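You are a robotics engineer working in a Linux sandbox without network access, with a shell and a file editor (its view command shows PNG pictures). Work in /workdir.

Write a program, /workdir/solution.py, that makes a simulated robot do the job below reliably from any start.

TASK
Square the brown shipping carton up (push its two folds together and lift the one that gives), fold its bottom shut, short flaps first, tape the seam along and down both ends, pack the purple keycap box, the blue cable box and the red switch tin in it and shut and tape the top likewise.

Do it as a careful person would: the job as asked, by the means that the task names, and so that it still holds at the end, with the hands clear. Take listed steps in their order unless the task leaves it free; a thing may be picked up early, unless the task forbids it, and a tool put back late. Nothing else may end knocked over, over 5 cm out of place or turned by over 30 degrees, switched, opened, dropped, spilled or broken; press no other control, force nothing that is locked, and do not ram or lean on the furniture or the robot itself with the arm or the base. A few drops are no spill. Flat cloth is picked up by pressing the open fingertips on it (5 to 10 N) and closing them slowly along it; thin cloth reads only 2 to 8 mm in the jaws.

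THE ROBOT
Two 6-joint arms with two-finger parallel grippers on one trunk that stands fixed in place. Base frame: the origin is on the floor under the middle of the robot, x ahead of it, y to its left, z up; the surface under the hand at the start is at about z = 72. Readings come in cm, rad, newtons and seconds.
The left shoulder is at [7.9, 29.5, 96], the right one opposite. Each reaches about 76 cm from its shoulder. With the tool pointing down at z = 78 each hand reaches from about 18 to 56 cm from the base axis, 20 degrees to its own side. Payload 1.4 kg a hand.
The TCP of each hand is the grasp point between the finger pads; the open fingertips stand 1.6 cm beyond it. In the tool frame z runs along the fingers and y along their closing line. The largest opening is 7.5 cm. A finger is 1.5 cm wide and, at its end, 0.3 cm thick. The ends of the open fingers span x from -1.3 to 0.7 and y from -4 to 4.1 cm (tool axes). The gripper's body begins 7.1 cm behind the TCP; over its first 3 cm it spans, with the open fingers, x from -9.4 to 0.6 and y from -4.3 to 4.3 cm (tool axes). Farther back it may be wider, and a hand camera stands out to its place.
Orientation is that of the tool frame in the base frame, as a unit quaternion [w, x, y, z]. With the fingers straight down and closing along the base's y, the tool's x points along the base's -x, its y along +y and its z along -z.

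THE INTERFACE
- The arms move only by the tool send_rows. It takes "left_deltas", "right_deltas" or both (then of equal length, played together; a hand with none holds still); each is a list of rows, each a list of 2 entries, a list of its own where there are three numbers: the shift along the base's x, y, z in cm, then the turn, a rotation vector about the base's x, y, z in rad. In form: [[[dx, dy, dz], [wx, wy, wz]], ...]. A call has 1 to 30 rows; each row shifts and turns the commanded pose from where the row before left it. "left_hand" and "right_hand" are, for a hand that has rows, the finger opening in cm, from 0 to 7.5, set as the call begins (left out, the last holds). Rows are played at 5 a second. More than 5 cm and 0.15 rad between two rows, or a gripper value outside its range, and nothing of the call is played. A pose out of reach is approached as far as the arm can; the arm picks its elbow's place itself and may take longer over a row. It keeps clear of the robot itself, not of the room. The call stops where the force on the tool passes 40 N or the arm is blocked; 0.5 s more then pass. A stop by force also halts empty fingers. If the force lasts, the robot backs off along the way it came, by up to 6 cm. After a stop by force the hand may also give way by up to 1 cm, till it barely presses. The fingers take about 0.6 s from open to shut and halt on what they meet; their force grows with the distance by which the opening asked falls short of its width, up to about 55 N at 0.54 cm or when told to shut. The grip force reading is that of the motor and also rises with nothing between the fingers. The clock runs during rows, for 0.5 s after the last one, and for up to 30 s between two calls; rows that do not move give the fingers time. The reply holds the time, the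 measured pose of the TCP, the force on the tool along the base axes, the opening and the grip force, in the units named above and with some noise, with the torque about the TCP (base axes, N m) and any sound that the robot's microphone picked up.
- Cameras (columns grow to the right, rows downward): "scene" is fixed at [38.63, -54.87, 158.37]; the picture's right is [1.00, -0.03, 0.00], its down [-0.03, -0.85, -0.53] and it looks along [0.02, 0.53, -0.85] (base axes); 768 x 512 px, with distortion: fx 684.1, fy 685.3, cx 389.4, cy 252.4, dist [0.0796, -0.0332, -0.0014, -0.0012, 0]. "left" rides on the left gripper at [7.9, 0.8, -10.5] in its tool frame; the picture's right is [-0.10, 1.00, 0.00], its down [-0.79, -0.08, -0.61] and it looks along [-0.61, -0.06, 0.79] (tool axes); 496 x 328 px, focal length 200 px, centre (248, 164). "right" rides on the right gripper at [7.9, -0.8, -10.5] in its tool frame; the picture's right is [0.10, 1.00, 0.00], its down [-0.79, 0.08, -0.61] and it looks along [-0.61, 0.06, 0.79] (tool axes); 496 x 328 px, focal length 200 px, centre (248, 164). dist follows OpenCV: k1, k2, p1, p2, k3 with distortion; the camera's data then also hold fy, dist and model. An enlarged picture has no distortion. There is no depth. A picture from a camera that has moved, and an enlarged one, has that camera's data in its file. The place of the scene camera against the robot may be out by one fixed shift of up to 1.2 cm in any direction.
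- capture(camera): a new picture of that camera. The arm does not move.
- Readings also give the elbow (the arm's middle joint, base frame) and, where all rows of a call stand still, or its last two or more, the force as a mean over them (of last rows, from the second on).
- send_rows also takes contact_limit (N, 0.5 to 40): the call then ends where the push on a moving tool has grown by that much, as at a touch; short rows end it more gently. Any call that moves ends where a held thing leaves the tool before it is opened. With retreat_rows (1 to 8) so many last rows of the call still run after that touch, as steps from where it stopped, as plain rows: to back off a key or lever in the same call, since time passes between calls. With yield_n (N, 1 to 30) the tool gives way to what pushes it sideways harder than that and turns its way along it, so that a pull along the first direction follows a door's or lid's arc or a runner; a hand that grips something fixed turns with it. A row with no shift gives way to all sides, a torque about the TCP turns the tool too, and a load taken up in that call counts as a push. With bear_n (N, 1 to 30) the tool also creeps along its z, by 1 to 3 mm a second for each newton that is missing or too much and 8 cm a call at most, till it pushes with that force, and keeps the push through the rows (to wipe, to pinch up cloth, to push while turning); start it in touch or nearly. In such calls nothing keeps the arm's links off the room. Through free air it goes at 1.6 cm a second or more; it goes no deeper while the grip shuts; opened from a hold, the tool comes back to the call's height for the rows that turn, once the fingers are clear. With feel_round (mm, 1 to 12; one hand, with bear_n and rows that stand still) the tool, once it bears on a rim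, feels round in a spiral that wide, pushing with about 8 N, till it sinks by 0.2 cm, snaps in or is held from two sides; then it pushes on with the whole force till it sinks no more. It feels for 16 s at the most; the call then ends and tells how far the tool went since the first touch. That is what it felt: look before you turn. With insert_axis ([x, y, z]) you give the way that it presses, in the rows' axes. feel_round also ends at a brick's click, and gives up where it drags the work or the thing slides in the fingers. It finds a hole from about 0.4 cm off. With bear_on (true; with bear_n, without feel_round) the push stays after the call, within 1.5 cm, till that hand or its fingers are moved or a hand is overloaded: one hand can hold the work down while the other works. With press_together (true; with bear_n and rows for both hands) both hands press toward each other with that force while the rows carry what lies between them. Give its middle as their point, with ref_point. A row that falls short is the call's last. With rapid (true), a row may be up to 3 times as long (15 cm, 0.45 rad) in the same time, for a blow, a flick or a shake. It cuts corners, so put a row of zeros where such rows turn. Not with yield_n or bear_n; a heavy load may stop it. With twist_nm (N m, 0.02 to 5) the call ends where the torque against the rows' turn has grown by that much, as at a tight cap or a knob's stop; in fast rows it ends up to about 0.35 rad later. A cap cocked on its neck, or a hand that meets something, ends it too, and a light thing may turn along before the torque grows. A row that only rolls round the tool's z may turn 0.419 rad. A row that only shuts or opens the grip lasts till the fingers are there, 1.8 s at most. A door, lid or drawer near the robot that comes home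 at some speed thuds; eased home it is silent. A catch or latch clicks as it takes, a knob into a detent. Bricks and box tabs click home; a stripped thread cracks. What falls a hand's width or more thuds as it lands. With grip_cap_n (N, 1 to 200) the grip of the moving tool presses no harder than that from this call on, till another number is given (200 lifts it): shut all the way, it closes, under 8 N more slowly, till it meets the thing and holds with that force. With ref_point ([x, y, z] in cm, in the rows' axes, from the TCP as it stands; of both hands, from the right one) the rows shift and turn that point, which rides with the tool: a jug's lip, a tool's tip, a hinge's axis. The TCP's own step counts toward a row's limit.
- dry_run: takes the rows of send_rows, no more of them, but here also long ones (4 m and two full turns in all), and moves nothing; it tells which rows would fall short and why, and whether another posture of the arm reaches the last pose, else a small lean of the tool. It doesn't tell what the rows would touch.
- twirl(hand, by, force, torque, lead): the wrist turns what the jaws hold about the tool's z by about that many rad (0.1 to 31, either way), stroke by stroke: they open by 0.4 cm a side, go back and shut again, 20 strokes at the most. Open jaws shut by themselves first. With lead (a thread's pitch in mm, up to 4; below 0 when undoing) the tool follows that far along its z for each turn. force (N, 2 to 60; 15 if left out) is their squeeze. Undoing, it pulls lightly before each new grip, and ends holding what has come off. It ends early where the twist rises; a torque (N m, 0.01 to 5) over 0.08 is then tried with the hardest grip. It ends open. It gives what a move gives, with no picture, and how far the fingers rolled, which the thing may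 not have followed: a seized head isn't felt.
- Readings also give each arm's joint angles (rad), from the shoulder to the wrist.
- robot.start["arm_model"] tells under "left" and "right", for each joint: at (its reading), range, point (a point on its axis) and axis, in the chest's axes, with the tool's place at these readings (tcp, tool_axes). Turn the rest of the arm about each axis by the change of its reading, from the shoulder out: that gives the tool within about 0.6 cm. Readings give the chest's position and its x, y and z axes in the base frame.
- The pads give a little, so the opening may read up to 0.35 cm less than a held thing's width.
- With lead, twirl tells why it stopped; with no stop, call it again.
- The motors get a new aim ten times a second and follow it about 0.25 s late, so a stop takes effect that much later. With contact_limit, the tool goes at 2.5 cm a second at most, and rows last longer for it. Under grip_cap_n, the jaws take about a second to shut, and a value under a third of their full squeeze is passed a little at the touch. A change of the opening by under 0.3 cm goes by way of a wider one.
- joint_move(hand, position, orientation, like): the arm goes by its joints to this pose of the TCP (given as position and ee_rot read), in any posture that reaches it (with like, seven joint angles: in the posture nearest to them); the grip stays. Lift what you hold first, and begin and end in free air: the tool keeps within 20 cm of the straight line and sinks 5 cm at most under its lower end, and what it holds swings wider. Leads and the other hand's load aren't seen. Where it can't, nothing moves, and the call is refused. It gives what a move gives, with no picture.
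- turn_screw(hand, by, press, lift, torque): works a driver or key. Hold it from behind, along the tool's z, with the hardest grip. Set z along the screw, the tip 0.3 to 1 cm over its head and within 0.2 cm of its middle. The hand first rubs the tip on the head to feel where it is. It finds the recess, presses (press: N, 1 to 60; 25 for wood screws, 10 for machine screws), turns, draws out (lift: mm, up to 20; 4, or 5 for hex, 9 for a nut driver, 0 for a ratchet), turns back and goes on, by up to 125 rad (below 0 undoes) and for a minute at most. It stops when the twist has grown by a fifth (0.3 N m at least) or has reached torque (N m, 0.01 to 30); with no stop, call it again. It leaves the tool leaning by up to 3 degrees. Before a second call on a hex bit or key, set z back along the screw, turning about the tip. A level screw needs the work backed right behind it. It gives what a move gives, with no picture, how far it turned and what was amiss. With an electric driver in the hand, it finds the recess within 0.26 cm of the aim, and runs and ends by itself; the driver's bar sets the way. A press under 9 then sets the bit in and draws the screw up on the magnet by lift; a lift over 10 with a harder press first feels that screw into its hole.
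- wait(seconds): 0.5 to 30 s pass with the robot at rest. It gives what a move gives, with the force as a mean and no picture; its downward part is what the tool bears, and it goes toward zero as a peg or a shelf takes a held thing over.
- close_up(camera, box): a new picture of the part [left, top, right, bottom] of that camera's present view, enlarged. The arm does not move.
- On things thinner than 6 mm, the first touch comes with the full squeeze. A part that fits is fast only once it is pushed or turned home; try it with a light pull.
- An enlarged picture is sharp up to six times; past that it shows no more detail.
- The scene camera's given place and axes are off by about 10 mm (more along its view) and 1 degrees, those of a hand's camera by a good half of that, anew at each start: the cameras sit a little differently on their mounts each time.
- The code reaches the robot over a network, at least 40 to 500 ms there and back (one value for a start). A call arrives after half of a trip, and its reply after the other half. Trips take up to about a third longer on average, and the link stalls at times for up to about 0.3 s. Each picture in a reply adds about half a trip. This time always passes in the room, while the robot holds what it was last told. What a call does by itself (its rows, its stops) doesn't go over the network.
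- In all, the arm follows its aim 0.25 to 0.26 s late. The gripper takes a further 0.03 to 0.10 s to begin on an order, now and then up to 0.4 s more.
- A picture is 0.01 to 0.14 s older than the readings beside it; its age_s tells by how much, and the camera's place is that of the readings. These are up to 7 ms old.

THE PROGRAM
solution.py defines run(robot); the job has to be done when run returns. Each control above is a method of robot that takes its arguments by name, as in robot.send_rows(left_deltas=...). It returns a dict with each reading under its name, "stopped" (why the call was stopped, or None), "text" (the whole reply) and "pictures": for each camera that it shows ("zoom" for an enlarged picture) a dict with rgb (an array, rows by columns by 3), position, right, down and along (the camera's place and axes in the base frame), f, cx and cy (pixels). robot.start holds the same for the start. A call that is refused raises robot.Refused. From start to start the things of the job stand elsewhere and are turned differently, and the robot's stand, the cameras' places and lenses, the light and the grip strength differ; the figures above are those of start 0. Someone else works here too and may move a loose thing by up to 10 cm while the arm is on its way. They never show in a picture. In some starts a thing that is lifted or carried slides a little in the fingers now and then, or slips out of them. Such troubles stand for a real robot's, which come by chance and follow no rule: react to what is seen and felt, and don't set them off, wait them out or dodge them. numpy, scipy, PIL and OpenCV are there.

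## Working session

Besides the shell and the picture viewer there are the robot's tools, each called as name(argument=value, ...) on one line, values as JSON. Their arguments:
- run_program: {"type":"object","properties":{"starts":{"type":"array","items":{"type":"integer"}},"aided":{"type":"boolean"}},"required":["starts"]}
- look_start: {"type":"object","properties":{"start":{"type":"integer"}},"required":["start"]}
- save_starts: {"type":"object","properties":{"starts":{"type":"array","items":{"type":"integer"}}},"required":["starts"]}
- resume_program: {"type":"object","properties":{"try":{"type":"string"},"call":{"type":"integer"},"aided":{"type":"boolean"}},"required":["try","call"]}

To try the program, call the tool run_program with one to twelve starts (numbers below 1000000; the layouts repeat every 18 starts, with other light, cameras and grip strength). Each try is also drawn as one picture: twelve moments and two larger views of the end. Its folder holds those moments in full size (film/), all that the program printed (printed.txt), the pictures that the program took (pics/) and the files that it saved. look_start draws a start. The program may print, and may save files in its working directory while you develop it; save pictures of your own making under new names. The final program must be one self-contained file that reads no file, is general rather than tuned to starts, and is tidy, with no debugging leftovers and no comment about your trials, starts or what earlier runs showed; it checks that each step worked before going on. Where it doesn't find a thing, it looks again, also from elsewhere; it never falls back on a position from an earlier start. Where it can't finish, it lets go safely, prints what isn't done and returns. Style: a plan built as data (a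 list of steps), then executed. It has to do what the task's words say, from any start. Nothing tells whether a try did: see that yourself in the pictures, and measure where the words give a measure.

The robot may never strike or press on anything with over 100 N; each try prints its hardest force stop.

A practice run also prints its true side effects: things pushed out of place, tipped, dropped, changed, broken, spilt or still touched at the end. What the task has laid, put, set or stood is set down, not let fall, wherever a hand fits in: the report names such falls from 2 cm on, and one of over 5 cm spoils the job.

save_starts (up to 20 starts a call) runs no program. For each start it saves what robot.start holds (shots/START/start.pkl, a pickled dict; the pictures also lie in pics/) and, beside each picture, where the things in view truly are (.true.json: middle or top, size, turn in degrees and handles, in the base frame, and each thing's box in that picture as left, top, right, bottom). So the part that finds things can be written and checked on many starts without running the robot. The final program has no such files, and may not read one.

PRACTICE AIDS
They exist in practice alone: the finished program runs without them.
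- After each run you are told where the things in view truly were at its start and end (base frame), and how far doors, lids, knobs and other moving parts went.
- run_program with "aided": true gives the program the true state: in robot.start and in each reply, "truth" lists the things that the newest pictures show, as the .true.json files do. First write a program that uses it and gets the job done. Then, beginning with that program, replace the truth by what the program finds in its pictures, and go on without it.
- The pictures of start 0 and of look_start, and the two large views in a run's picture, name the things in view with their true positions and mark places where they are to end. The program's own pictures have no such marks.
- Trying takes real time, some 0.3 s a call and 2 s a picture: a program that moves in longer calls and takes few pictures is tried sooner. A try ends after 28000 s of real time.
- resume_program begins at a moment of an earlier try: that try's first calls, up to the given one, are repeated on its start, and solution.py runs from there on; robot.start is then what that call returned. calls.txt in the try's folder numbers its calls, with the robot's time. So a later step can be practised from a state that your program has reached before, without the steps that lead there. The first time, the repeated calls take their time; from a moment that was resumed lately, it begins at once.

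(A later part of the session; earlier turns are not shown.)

```bash
cd /workdir; ls runs | tail -5; ls runs/045_start0 | head -50; ls runs/045_start0/film; cat dev/sheet.py; cat src/fake.py
```

```text
042_start5
043_start0
043_start5
044_start0
045_start0
calls.txt
film
film.png
pics
printed.txt
solution.py
state_b.pkl
state_c.pkl
state_d.pkl
state_e.pkl
state_f.pkl
v001_tape.jpg
v002_tape.jpg
v003_tape.jpg
v004_tape.jpg
v005_c79.jpg
v006_c79.jpg
v007_c79.jpg
v008_c86.jpg
v009_c91.jpg
v010_c91.jpg
v011_c91.jpg
v012_c108.jpg
v013_c108.jpg
v014_c112.jpg
v015_c112.jpg
v016_c112.jpg
v017_c123.jpg
v018_c123.jpg
v019_c123.jpg
v020_c126.jpg
v021_c126.jpg
v022_c126.jpg
00_0s.png
01_25s.png
02_43s.png
03_71s.png
04_98s.png
05_114s.png
06_139s.png
07_157s.png
08_194s.png
09_233s.png
10_265s.png
11_304s.png
import sys,glob,os,numpy as np
from PIL import Image,ImageDraw
# usage: sheet.py [rundir|last] [cols] [width] [pattern]
d=sys.argv[1] if len(sys.argv)>1 else 'last'
if d=='last': d=sorted(glob.glob('/workdir/runs/*'),key=lambda x:int(os.path.basename(x).split('_')[0]))[-1]
elif not os.path.isdir(d): d=glob.glob('/workdir/runs/%03d_*'%int(d))[0]
cols=int(sys.argv[2]) if len(sys.argv)>2 else 3
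w=int(sys.argv[3]) if len(sys.argv)>3 else 512
pats=sys.argv[4:] or ['v*.[pj][np]g']
fs=[f for p in pats for f in sorted(glob.glob(d+'/'+p))]
h=w*2//3; rows=(len(fs)+cols-1)//cols
m=Image.new('RGB',(cols*w,rows*h))
for i,f in enumerate(fs):
    im=Image.open(f).convert('RGB').resize((w,h),Image.LANCZOS)
    a=np.asarray(im)/255.; im=Image.fromarray((a**0.8*255).astype('uint8'))
    ImageDraw.Draw(im).text((3,3),os.path.basename(f)[:-4],fill=(255,255,0))
    m.paste(im,(i%cols*w,i//cols*h))
m.save('/workdir/tmp/s.png'); print(d,len(fs))
import pickle,sys,numpy as np,runpy
from scipy.spatial.transform import Rotation as Ro
class R:
    class Refused(Exception): pass
    def __init__(s,n):
        s.start=pickle.load(open('/workdir/shots/%d/start.pkl'%n,'rb')); s.r={k:v for k,v in s.start.items() if k!='pictures'}; s.r['stopped']=None; s.r['text']='clock'
    def send_rows(s,**k):
        for h in('left','right'):
            for d,w in k.get(h+'_deltas',[]):
                s.r[h+'_position']=list(np.array(s.r[h+'_position'])+d); s.r[h+'_ee_rot']=list(np.roll((Ro.from_rotvec(w)*Ro.from_quat(np.roll(s.r[h+'_ee_rot'],-1))).as_quat(),1))
            s.r[h+'_finger_gap']=k.get(h+'_hand',s.r[h+'_finger_gap'])
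        return dict(s.r)
    def wait(s,**k): return dict(s.r)
    def capture(s,camera): return dict(s.r,pictures=s.start['pictures'])
    def close_up(s,camera,box): return dict(s.r,pictures=dict(zoom=s.start['pictures'][camera]))
runpy.run_path('/workdir/solution.py')['run'](R(int(sys.argv[1])))
```

```bash
cd /workdir; tail -30 runs/045_start0/printed.txt; python3 dev/sheet.py 45 3 512 'v01[2-9]*' 'v02*' 'film/1*'
```

```text
#61 SAVED b 0s
#65 spot tape [ 37.5 -39.3   5.7  -0.    0.    0. ] 0.90 62 [34.7, -40.5, 75.8] 5.0
#74 spot tape [ 37.8 -43.9  45.1  -0.    0.    0. ] 0.92 65 [37.2, -46.5, 75.8] 45.0
#74 SAVED c 1s
#79 see [41.6 -7.5 73.5] 85 w178 [ 0. -0. -0. -1.] 0.95 169 T [42.  -7.2 73.5] 86 t0 w178 b 0? 0 0 0 t - 0 0 0
#86 see [ 42.6 -11.2  73.8] 2 w177 [ 0. -1. -0. -0.] 1.00 113 T?? [ 43.  -10.6  73.5] 3 t0 w178? b 0? 0? 0? 0? t - 0? 0? 0?
#86 SAVED d 1s
#91 see [ 42.6 -11.   73.5] 2 w178 [ 0. -1.  0.  1.] 0.98 167 T [ 43.  -10.6  73.5] 3 t0 w178 b 0 0 0 0 t 0? 0 0 0
#94 touch -0.22279231946977518 -0.31246879802623084
#96 10 35.97 [ 0.1 11.3 -0.2] [ -0.4 -24.7  -0.3] [-0.1 10.7  0.1] T [43.  -9.8 73.5] 3 t0 w178 b 0 0 0 0 t
#97 18 35.53 [ 0.3 11.4 -0.2] [ -0.7 -24.1   0.6] [-0.1 17.8  2.7] T [43.  -9.5 73.9] 2 t1 w178 b 0 0 0 0 t
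#98 23 35.26 [ 0.4 11.4 -0.1] [ -0.8 -23.9   0.8] [-0.2 22.5  1.9] T [43.  -9.4 74.1] 2 t2 w178 b 0 0 0 0 t
#99 28 34.98 [ 0.4 11.3 -0.1] [ -0.9 -23.7   0.8] [-0.3 27.2  1.5] T [43.  -9.3 74. ] 2 t0 w174 b 0 0 0 0 t
#101 T [42.5 -0.7 80.8] 3 t1 w79 b 0 0 0 0 t 0? 0 0 0
#104 T [42.2  3.4 78.7] 4 t0 w45 b 0 0 0 0 t 0? 0 0 0
#108 see [42.2 -2.2 80.8] 3 w90 [-1. -1.  0.  1.] 0.81 141 T [42.5 -1.6 80.8] 4 t0 w88 b 0 0 0 0 t 0 0 0 0
#108 SAVED e 2s
#112 see [42.2 -2.1 80.9] 3 w88 [-1. -1.  0.  1.] 0.87 269 T [42.5 -1.6 80.8] 4 t0 w88 b 0 0 0 0 t 0? 0 0 0
#115 pinch 0.28 T [54.1 -0.9 85.4] 3 t37 w94 b 0 -3 0 0 t 0 0 0 3
#117 70 T [41.  -7.1 86.6] 7 t71 w119 b 0 5 0 0 t 0 0 0 6
#123 see [46.2 -8.8 85.3] 3 w93 [ 0.  0. -0. -3.] 0.29 208 T [46.5 -5.3 85.3] 7 t90 w109 b 0 1 0 0 t 0 0 0 1
#126 see [46.1 -5.6 85.2] 6 w110 [-1.  0. -1.  1.] 0.78 370 T [46.5 -5.3 85.3] 7 t90 w109 b 0 1 0 0 t 0 0 0 1
#126 SAVED f 3s
/workdir/runs/045_start0 13
```

View /workdir/tmp/s.png

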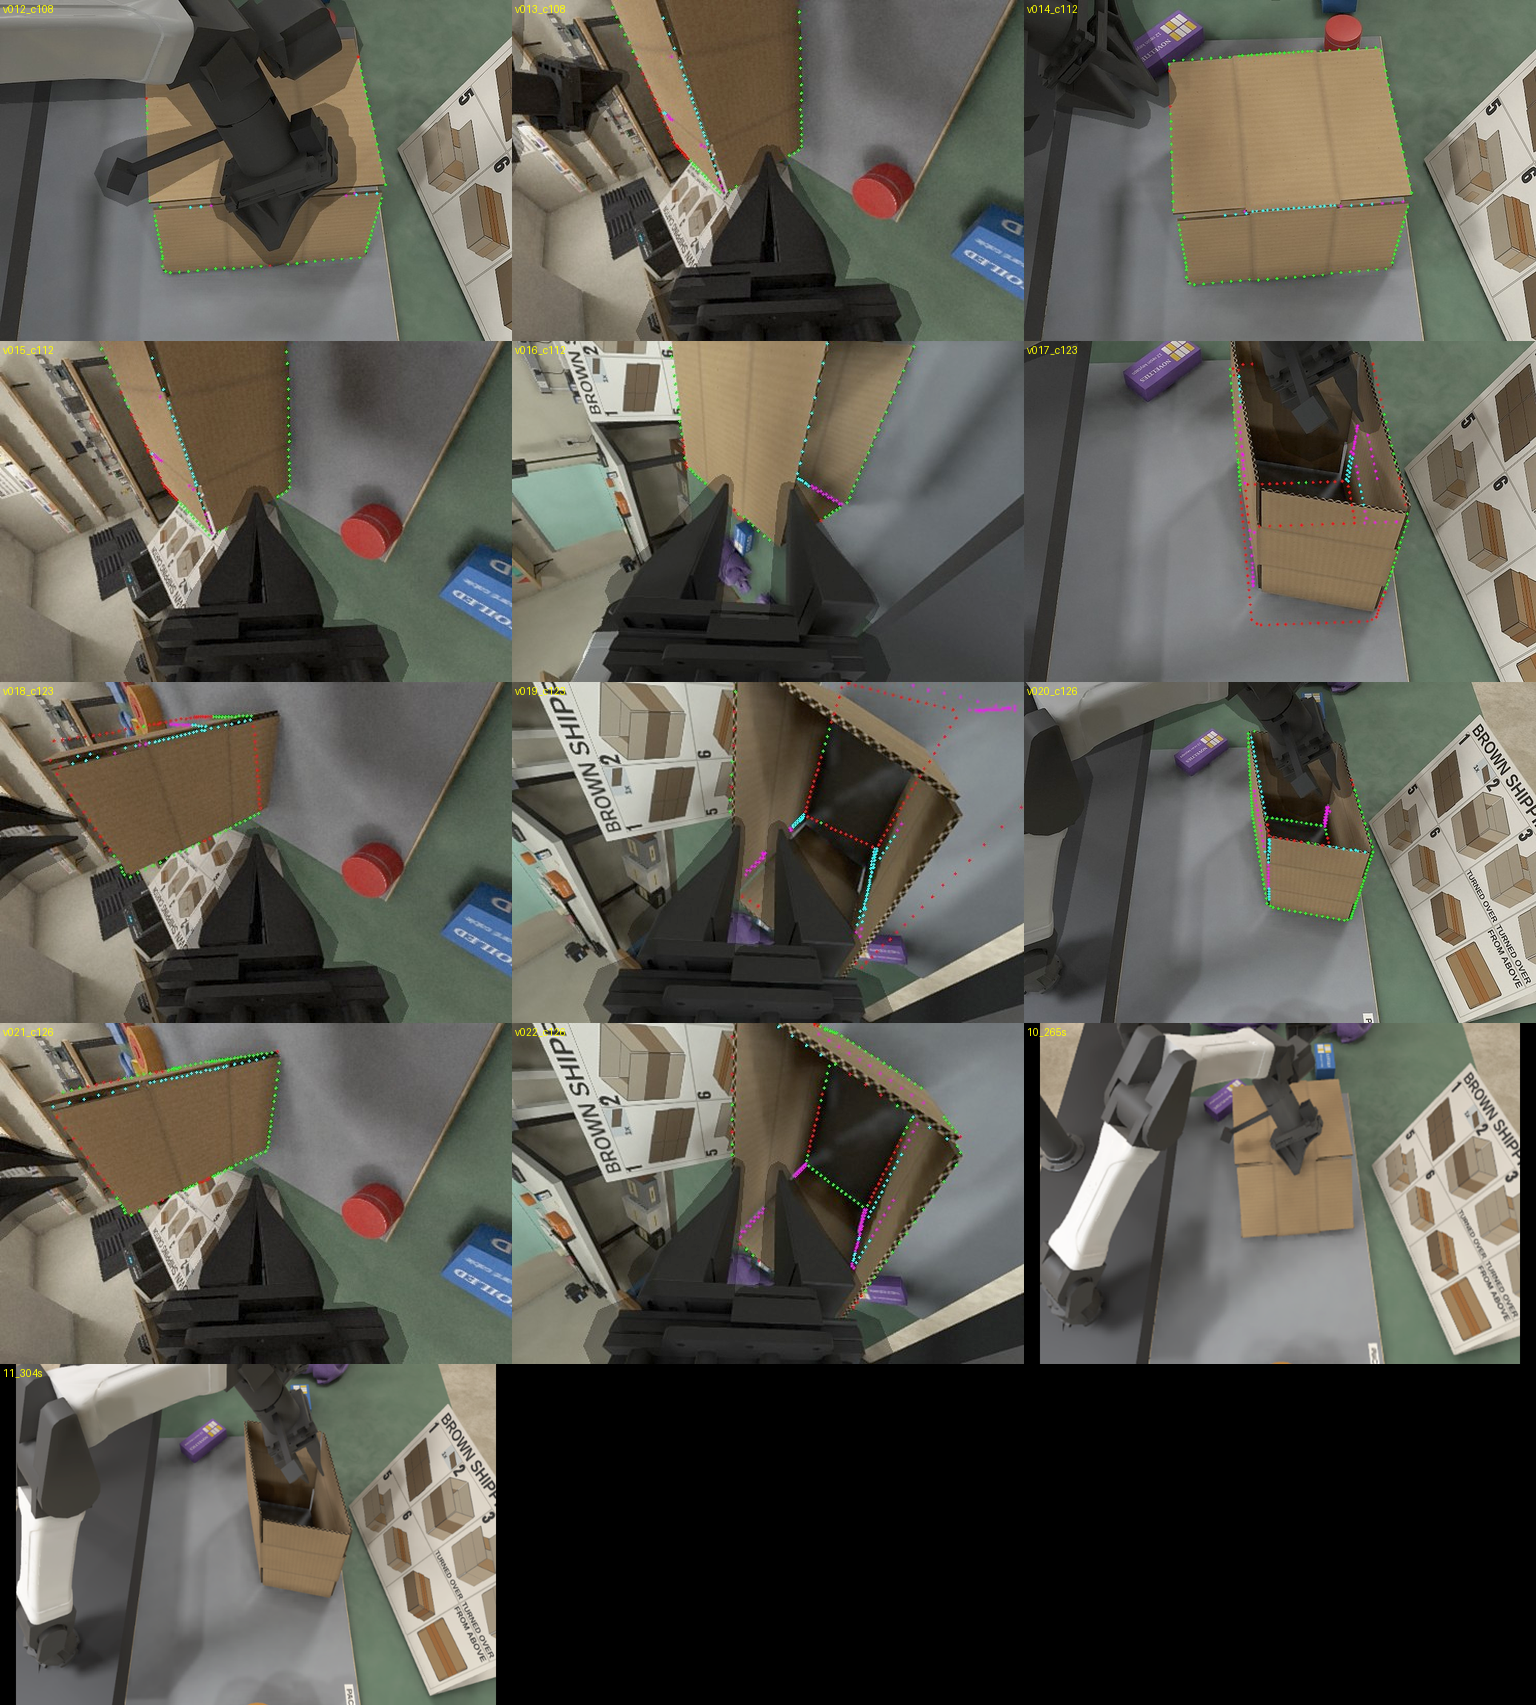

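```bash
cd /workdir; for r in 029 032 040; do echo == $r; cut -c1-170 runs/${r}_*/printed.txt | head -64; done
```

```text
== 029
pop at 23 [ -0.2 -21.4  -1.1]
#35 135 c [45.5, -6.3, 73.2] yaw -93.0 tilt 1 | walls 135 2? 45 | b:LRFB 0 0 1 0 | t:LRFB 3 0 0 -1
#37 rel c [45.5, -6.3, 73.1] yaw -93.0 tilt 0 | walls 91 2? 88 | b:LRFB 0 0 1 0 | t:LRFB 1 0 0 -1
SAVED a at call 37
#46  c [37.2, -11.2, 85.3] yaw -81.0 tilt 90 | walls 85 2? 95 | b:LRFB 0 0 1 1 | t:LRFB 1 0 1 0
SAVED b at call 47
[(1.0, 'right', -30, 2), (0.84, 'right', -20, 0), (0.73, 'right', -30, 0)]
#51 50 c [37.5, -11.5, 85.5] yaw -83.0 tilt 90 | walls 85 85 95 | b:LRFB 51 0 -2 1 | t:LRFB 1 0 1 0
#54 away c [37.2, -10.8, 85.3] yaw -82.0 tilt 90 | walls 84 84 95 | b:LRFB 25 0 -1 1 | t:LRFB 1 0 1 0
[(0.63, 'right', -30, 0), (0.63, 'right', -30, -2), (0.35, 'right', -20, -4)]
#58 50 c [37.4, -10.6, 85.3] yaw -81.0 tilt 90 | walls 85 85 95 | b:LRFB 25 52 -1 -2 | t:LRFB 1 0 0 0
#61 away c [37.5, -11.2, 85.3] yaw -82.0 tilt 90 | walls 85 85 94 | b:LRFB 25 26 -1 -1 | t:LRFB 1 0 0 0
SAVED c at call 63
#66 20 c [37.5, -11.2, 85.3] yaw -82.0 tilt 90 | walls 85 85 94 | b:LRFB 25 26 -1 -1 | t:LRFB 1 0 0 0
    [array([-0.12, -0.74, -0.51]), array([-0.1 ,  0.35,  1.28])] [array([-0.1 , -1.  ,  0.14]), array([-0.23,  0.93, -0.03])]
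#67 40 c [37.3, -11.2, 85.3] yaw -82.0 tilt 90 | walls 85 85 94 | b:LRFB 47 44 -1 -1 | t:LRFB 1 0 2 0
    [array([ 0.25, -2.67, -3.17]), array([-0.63,  1.88,  0.29])] [array([-0.3 , -0.99, -0.31]), array([-0.4 ,  0.9 , -0.37])]
#68 60 c [37.2, -11.3, 85.3] yaw -83.0 tilt 90 | walls 85 85 94 | b:LRFB 66 59 -3 -2 | t:LRFB 1 0 2 0
    [array([ 0.89, -3.12, -6.05]), array([ 0.26,  2.77, -4.5 ])] [array([-0.43, -0.35, -0.27]), array([-0.59,  0.28, -0.24])]
#69 90 c [37.0, -11.3, 85.3] yaw -83.0 tilt 90 | walls 87 87 92 | b:LRFB 118 98 -1 -1 | t:LRFB 1 0 3 0
    [array([ 0.56,  0.67, -3.91]), array([ 0.08, -0.1 , -4.85])] [array([-1.16,  0.23, -1.68]), array([-0.6 ,  0.12, -0.77])]
#70 118 c [37.1, -11.3, 85.3] yaw -83.0 tilt 90 | walls 87 87 92 | b:LRFB 143 127 -1 -1 | t:LRFB 1 0 2 1
    [array([ 1.43,  1.66, -3.37]), array([-0.21, -3.14, -1.18])] [array([-1.41,  0.75, -1.55]), array([-0.33, -0.2 , -0.87])]
#71  rel c [37.2, -11.1, 85.3] yaw -83.0 tilt 90 | walls 87 87 92 | b:LRFB 77 67 -1 -1 | t:LRFB 1 0 1 1
  !IK right [ 45.94 -29.61  98.49] [-0.19  0.54  1.18  1.56  0.73 -1.89] -0.02
SAVED d at call 73
== 032
#78 pinch c [38.0, -11.4, 85.7] yaw -82.0 tilt 91 | walls 87 87 92 | b:LRFB 77 67 -1 0 | t:LRFB 1 0 1 1
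#82 held c [38.1, -11.6, 85.3] yaw -82.0 tilt 90 | walls 88 88 92 | b:LRFB 99 99 -1 -1 | t:LRFB 1 0 1 4
#84 45 c [38.2, -11.6, 85.3] yaw -81.0 tilt 90 | walls 89 89 90 | b:LRFB 100 101 -1 42 | t:LRFB 1 0? 1 1
#86 out c [38.1, -11.6, 85.3] yaw -81.0 tilt 89 | walls 89 89 90 | b:LRFB 85 86 -1 42 | t:LRFB 1 0? 1 1
#88 top c [37.6, -11.7, 85.4] yaw -83.0 tilt 88 | walls 89 89 90 | b:LRFB 88 88 -1 74 | t:LRFB 1 0? 0 1
#88  L [46.54 -1.95 92.62] err [0.03 0.02 1.29] [-2. -0.  0.] F [0.3 0.4 5.5] gap 0.26 55.9
#91 rel c [37.8, -11.9, 85.3] yaw -83.0 tilt 90 | walls 90 90 90 | b:LRFB 86 86 -1 42 | t:LRFB 1 0 1 1
#94 pinch c [38.4, -11.7, 85.3] yaw -82.0 tilt 90 | walls 90 90 90 | b:LRFB 86 86 0 41 | t:LRFB 1 0 1 1
#95 45 c [40.2, -12.1, 86.3] yaw -79.0 tilt 94 | walls 90 90 89 | b:LRFB 86 85 38 40 | t:LRFB 1 0 1 3
#97 top c [40.4, -12.4, 86.1] yaw -80.0 tilt 93 | walls 91 91 88 | b:LRFB 88 89 72 40 | t:LRFB 1 0? 1 5
#97  L [41.82 -2.82 92.6 ] err [ 0.19 -0.09  1.27] [-1. -4. -0.] F [-3.   0.4  3.6] gap 0.26 56.1
#100 rel c [38.3, -10.8, 85.3] yaw -86.0 tilt 90 | walls 89 89 90 | b:LRFB 86 86 41 40 | t:LRFB 1 0 1 1
SAVED a at call 101
#104 z4.5 c [38.4, -10.8, 85.3] yaw -86.0 tilt 90 | walls 89 89 90 | b:LRFB 87 87 53 49 | t:LRFB 1 0 0 1
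#105 z3.5 c [38.5, -10.9, 85.3] yaw -86.0 tilt 90 | walls 89 89 90 | b:LRFB 88 88 70 63 | t:LRFB 1 0 2 2
#106 z2 c [38.6, -10.8, 85.3] yaw -86.0 tilt 90 | walls 89 89 90 | b:LRFB 89 89 82 77 | t:LRFB 1 0 1 3
#107 z0.2 c [38.7, -10.9, 85.3] yaw -86.0 tilt 90 | walls 89 89 90 | b:LRFB 90 90 90 87 | t:LRFB 1 0 1 3
[  1.34  -2.61 -11.83]
#108  c [38.7, -10.9, 85.3] yaw -86.0 tilt 90 | walls 89 89 90 | b:LRFB 90 90 90 87 | t:LRFB 1 0? 0 3
SAVED b at call 108
== 040
#78 pinch c [38.0, -11.4, 85.7] yaw -82.0 tilt 91 | walls 87 87 92 | b:LRFB 77 67 -1 0 | t:LRFB 1 0 1 1
#82 held c [38.1, -11.5, 85.3] yaw -82.0 tilt 90 | walls 87 87 92 | b:LRFB 99 99 -1 -1 | t:LRFB 1 0 1 4
#84 45 c [38.1, -11.5, 85.3] yaw -81.0 tilt 90 | walls 89 89 90 | b:LRFB 100 101 -1 42 | t:LRFB 1 0? 1 1
#86 out c [38.1, -11.6, 85.3] yaw -82.0 tilt 90 | walls 89 89 90 | b:LRFB 85 87 -1 42 | t:LRFB 1 0? 1 1
#88 top c [37.5, -11.7, 85.4] yaw -83.0 tilt 88 | walls 89 89 90 | b:LRFB 88 88 -1 74 | t:LRFB 1 0? 0 1
#88  L [46.54 -1.99 92.63] err [ 0.03 -0.02  1.3 ] [-2. -1.  0.] F [-0.6  0.8  5.3] gap 0.26 56.2
#91 rel c [37.8, -11.8, 85.3] yaw -83.0 tilt 90 | walls 89 89 90 | b:LRFB 86 86 -1 42 | t:LRFB 1 0 1 1
#94 pinch c [38.4, -11.6, 85.4] yaw -82.0 tilt 90 | walls 89 89 90 | b:LRFB 86 86 0 42 | t:LRFB 1 0 1 1
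#95 45 c [40.2, -12.1, 86.5] yaw -79.0 tilt 94 | walls 90 90 89 | b:LRFB 86 85 37 40 | t:LRFB 1 0 1 3
#97 top c [40.4, -12.3, 86.3] yaw -80.0 tilt 93 | walls 91 91 88 | b:LRFB 88 88 72 40 | t:LRFB 1 0? 1 5
#97  L [41.79 -2.62 92.68] err [0.16 0.01 1.35] [-2. -4. -0.] F [-3.2  1.2  4.7] gap 0.26 56.1
#102 rel c [40.7, -20.0, 85.3] yaw -53.0 tilt 90 | walls 89 89 90 | b:LRFB 86 86 41 40 | t:LRFB 1 0? 0 1
SAVED a at call 103
#107 z4.5 c [39.5, -20.9, 85.2] yaw -53.0 tilt 86 | walls 89 89 90 | b:LRFB 88 88 74 40 | t:LRFB 1 0? 5 1
#108 z3.5 c [40.2, -20.3, 85.3] yaw -52.0 tilt 90 | walls 89 89 90 | b:LRFB 89 88 77 51 | t:LRFB 1 0? 4 1
#109 z2 c [40.1, -20.5, 85.3] yaw -51.0 tilt 90 | walls 89 89 91 | b:LRFB 87 88 43 64 | t:LRFB 1 0? 2 1
#110 z0.2 c [40.9, -20.0, 85.5] yaw -51.0 tilt 91 | walls 89 89 90 | b:LRFB 87 88 43 62 | t:LRFB 1 0? 1 6
[  3.4   -7.13 -19.05]
  !IK right [ 44.94 -53.55  93.5 ] [-0.5   1.14  0.24  1.76  0.   -0.5 ] -0.22
  !IK right [ 44.85 -53.4   93.03] [-0.51  1.15  0.24  1.75  0.01 -0.42] -0.22
#116 gun R [ 45.12 -53.59  75.78] err [ 0.18 -0.04  0.28] [-0. -1. -0.] F [-1.  -1.4  4.3] gap 2.18 55.8
#116  gun [46.8, -48.6, 75.9] 51.0 1
#117 up R [ 45.14 -53.25  87.52] err [0.2  0.3  0.02] [ 0. -0. -0.] F [-0.6  0.8 -7.1] gap 2.18 55.8
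#117  r e [-1.08 -0.17 -3.65] dq(mrad) [ -4. -51. -27.  21.  76.   7.] tau [-0.19 -2.91 -1.75  0.06  0.99  0.11] F [-0.6  0.8 -7.1]
#118  gun [46.8, -48.6, 87.1] 51.0 4
SAVED b at call 118
122 -14.0 -6.3 15 [  0.2 -13.6  -6.1] [-1. -0. -0.]  
#123  gun [61.9, -32.6, 96.5] 115.0 94
[ 61.6  -33.08  96.35]
124 -12.1 -6.3 15 [ -0.1 -12.2  -6.1] [-0.  6. -1.]  
125 -12.2 -6.3 15 [ -0.1 -12.2  -5.9] [-0.  6. -1.]  
126 -12.2 -4.5 15 [ -0.1 -12.1  -4.4] [-1.  6. -1.]  
127 -12.2 -2.7 15 [ -0.1 -12.1  -2.5] [-0.  6. -0.]  
128 -12.2 -1.2 15 [ -0.1 -12.1  -1.3] [-1.  6. -0.]  
129 -12.2 -0.6 15 [  0.1 -10.8   0.3] [-1.  5. -1.]  
130 -10.8 0.0 15 [  0.1 -11.4   0.1] [ 0.  1. -7.]  
131 -8.6 0.1 15 [  0.1 -11.3   0.2] [ 1.  2. -7.]  
132 -6.4 0.2 15 [  0.2 -11.1   0.3] [ 2.  3. -8.]  
133 -4.2 0.3 15 [  0.3 -11.    0.4] [ 3.  4. -8.]  
134 -2.0 0.4 15 [  0.3 -10.8   0.5] [ 3.  5. -8.]  
135 0.2 0.5 15 [  0.4 -10.6   0.7] [ 3.  6. -7.]  
  [136] stopped in row 5 (left hand): the held thing left the tool; the commanded pose is now the measured one
#136 STOP L [42.56 -7.42 94.96] err [-7.69 -7.17 -2.56] [ 2. -4.  2.] F [-1.8  3.4 -0.6] gap 3.01 0.1
#136 STOP R [ 55.17 -25.79 109.99] err [ 2.93 -3.93  1.51] [ -9. -10.  -8.] F [-0.5  0.3  0.4] gap 2.18 56.0
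#136  c [40.6, -20.4, 85.3] yaw -47.0 tilt 90 | walls 90 90 89 | b:LRFB 87 88 42 47 | t:LRFB 1 0? 1 0
Traceback (most recent call last):
  File "solution.py", line 396, in run
    longs(b); b.pic('scene'); b.save('a'); hold(b,at=6.5); take_gun(b); b.save('b'); tape(b); o,u,v,Rn=sframe(b)
                                                                                     ~~~~^^^
  File "solution.py", line 382, in tape
    b.move(left=[b.by('left',Z*3+v*2),b.by('left',Z*6+v*2+u*12)]); b.move(left=jpath(b,'left',tip(L+Z*4+u*5,R)),grip=dict(left=0)); b.move(left=tip(L+Z*2,R)); b.move(left
    ~~~~~~^^^^^^^^^^^^^^^^^^^^^^^^^^^^^^^^^^^^^^^^^^^^^^^^^^^^^^^
  File "solution.py", line 127, in move
    return s.play(paths,grip,**opt)
           ~~~~~~^^^^^^^^^^^^^^^^^^
  File "solution.py", line 105, in play
    s.st('STOP'); s.ct(); s.pic('scene','stop'); raise RuntimeError('stop')
                                                 ^^^^^^^^^^^^^^^^^^^^^^^^^^
RuntimeError: stop
```

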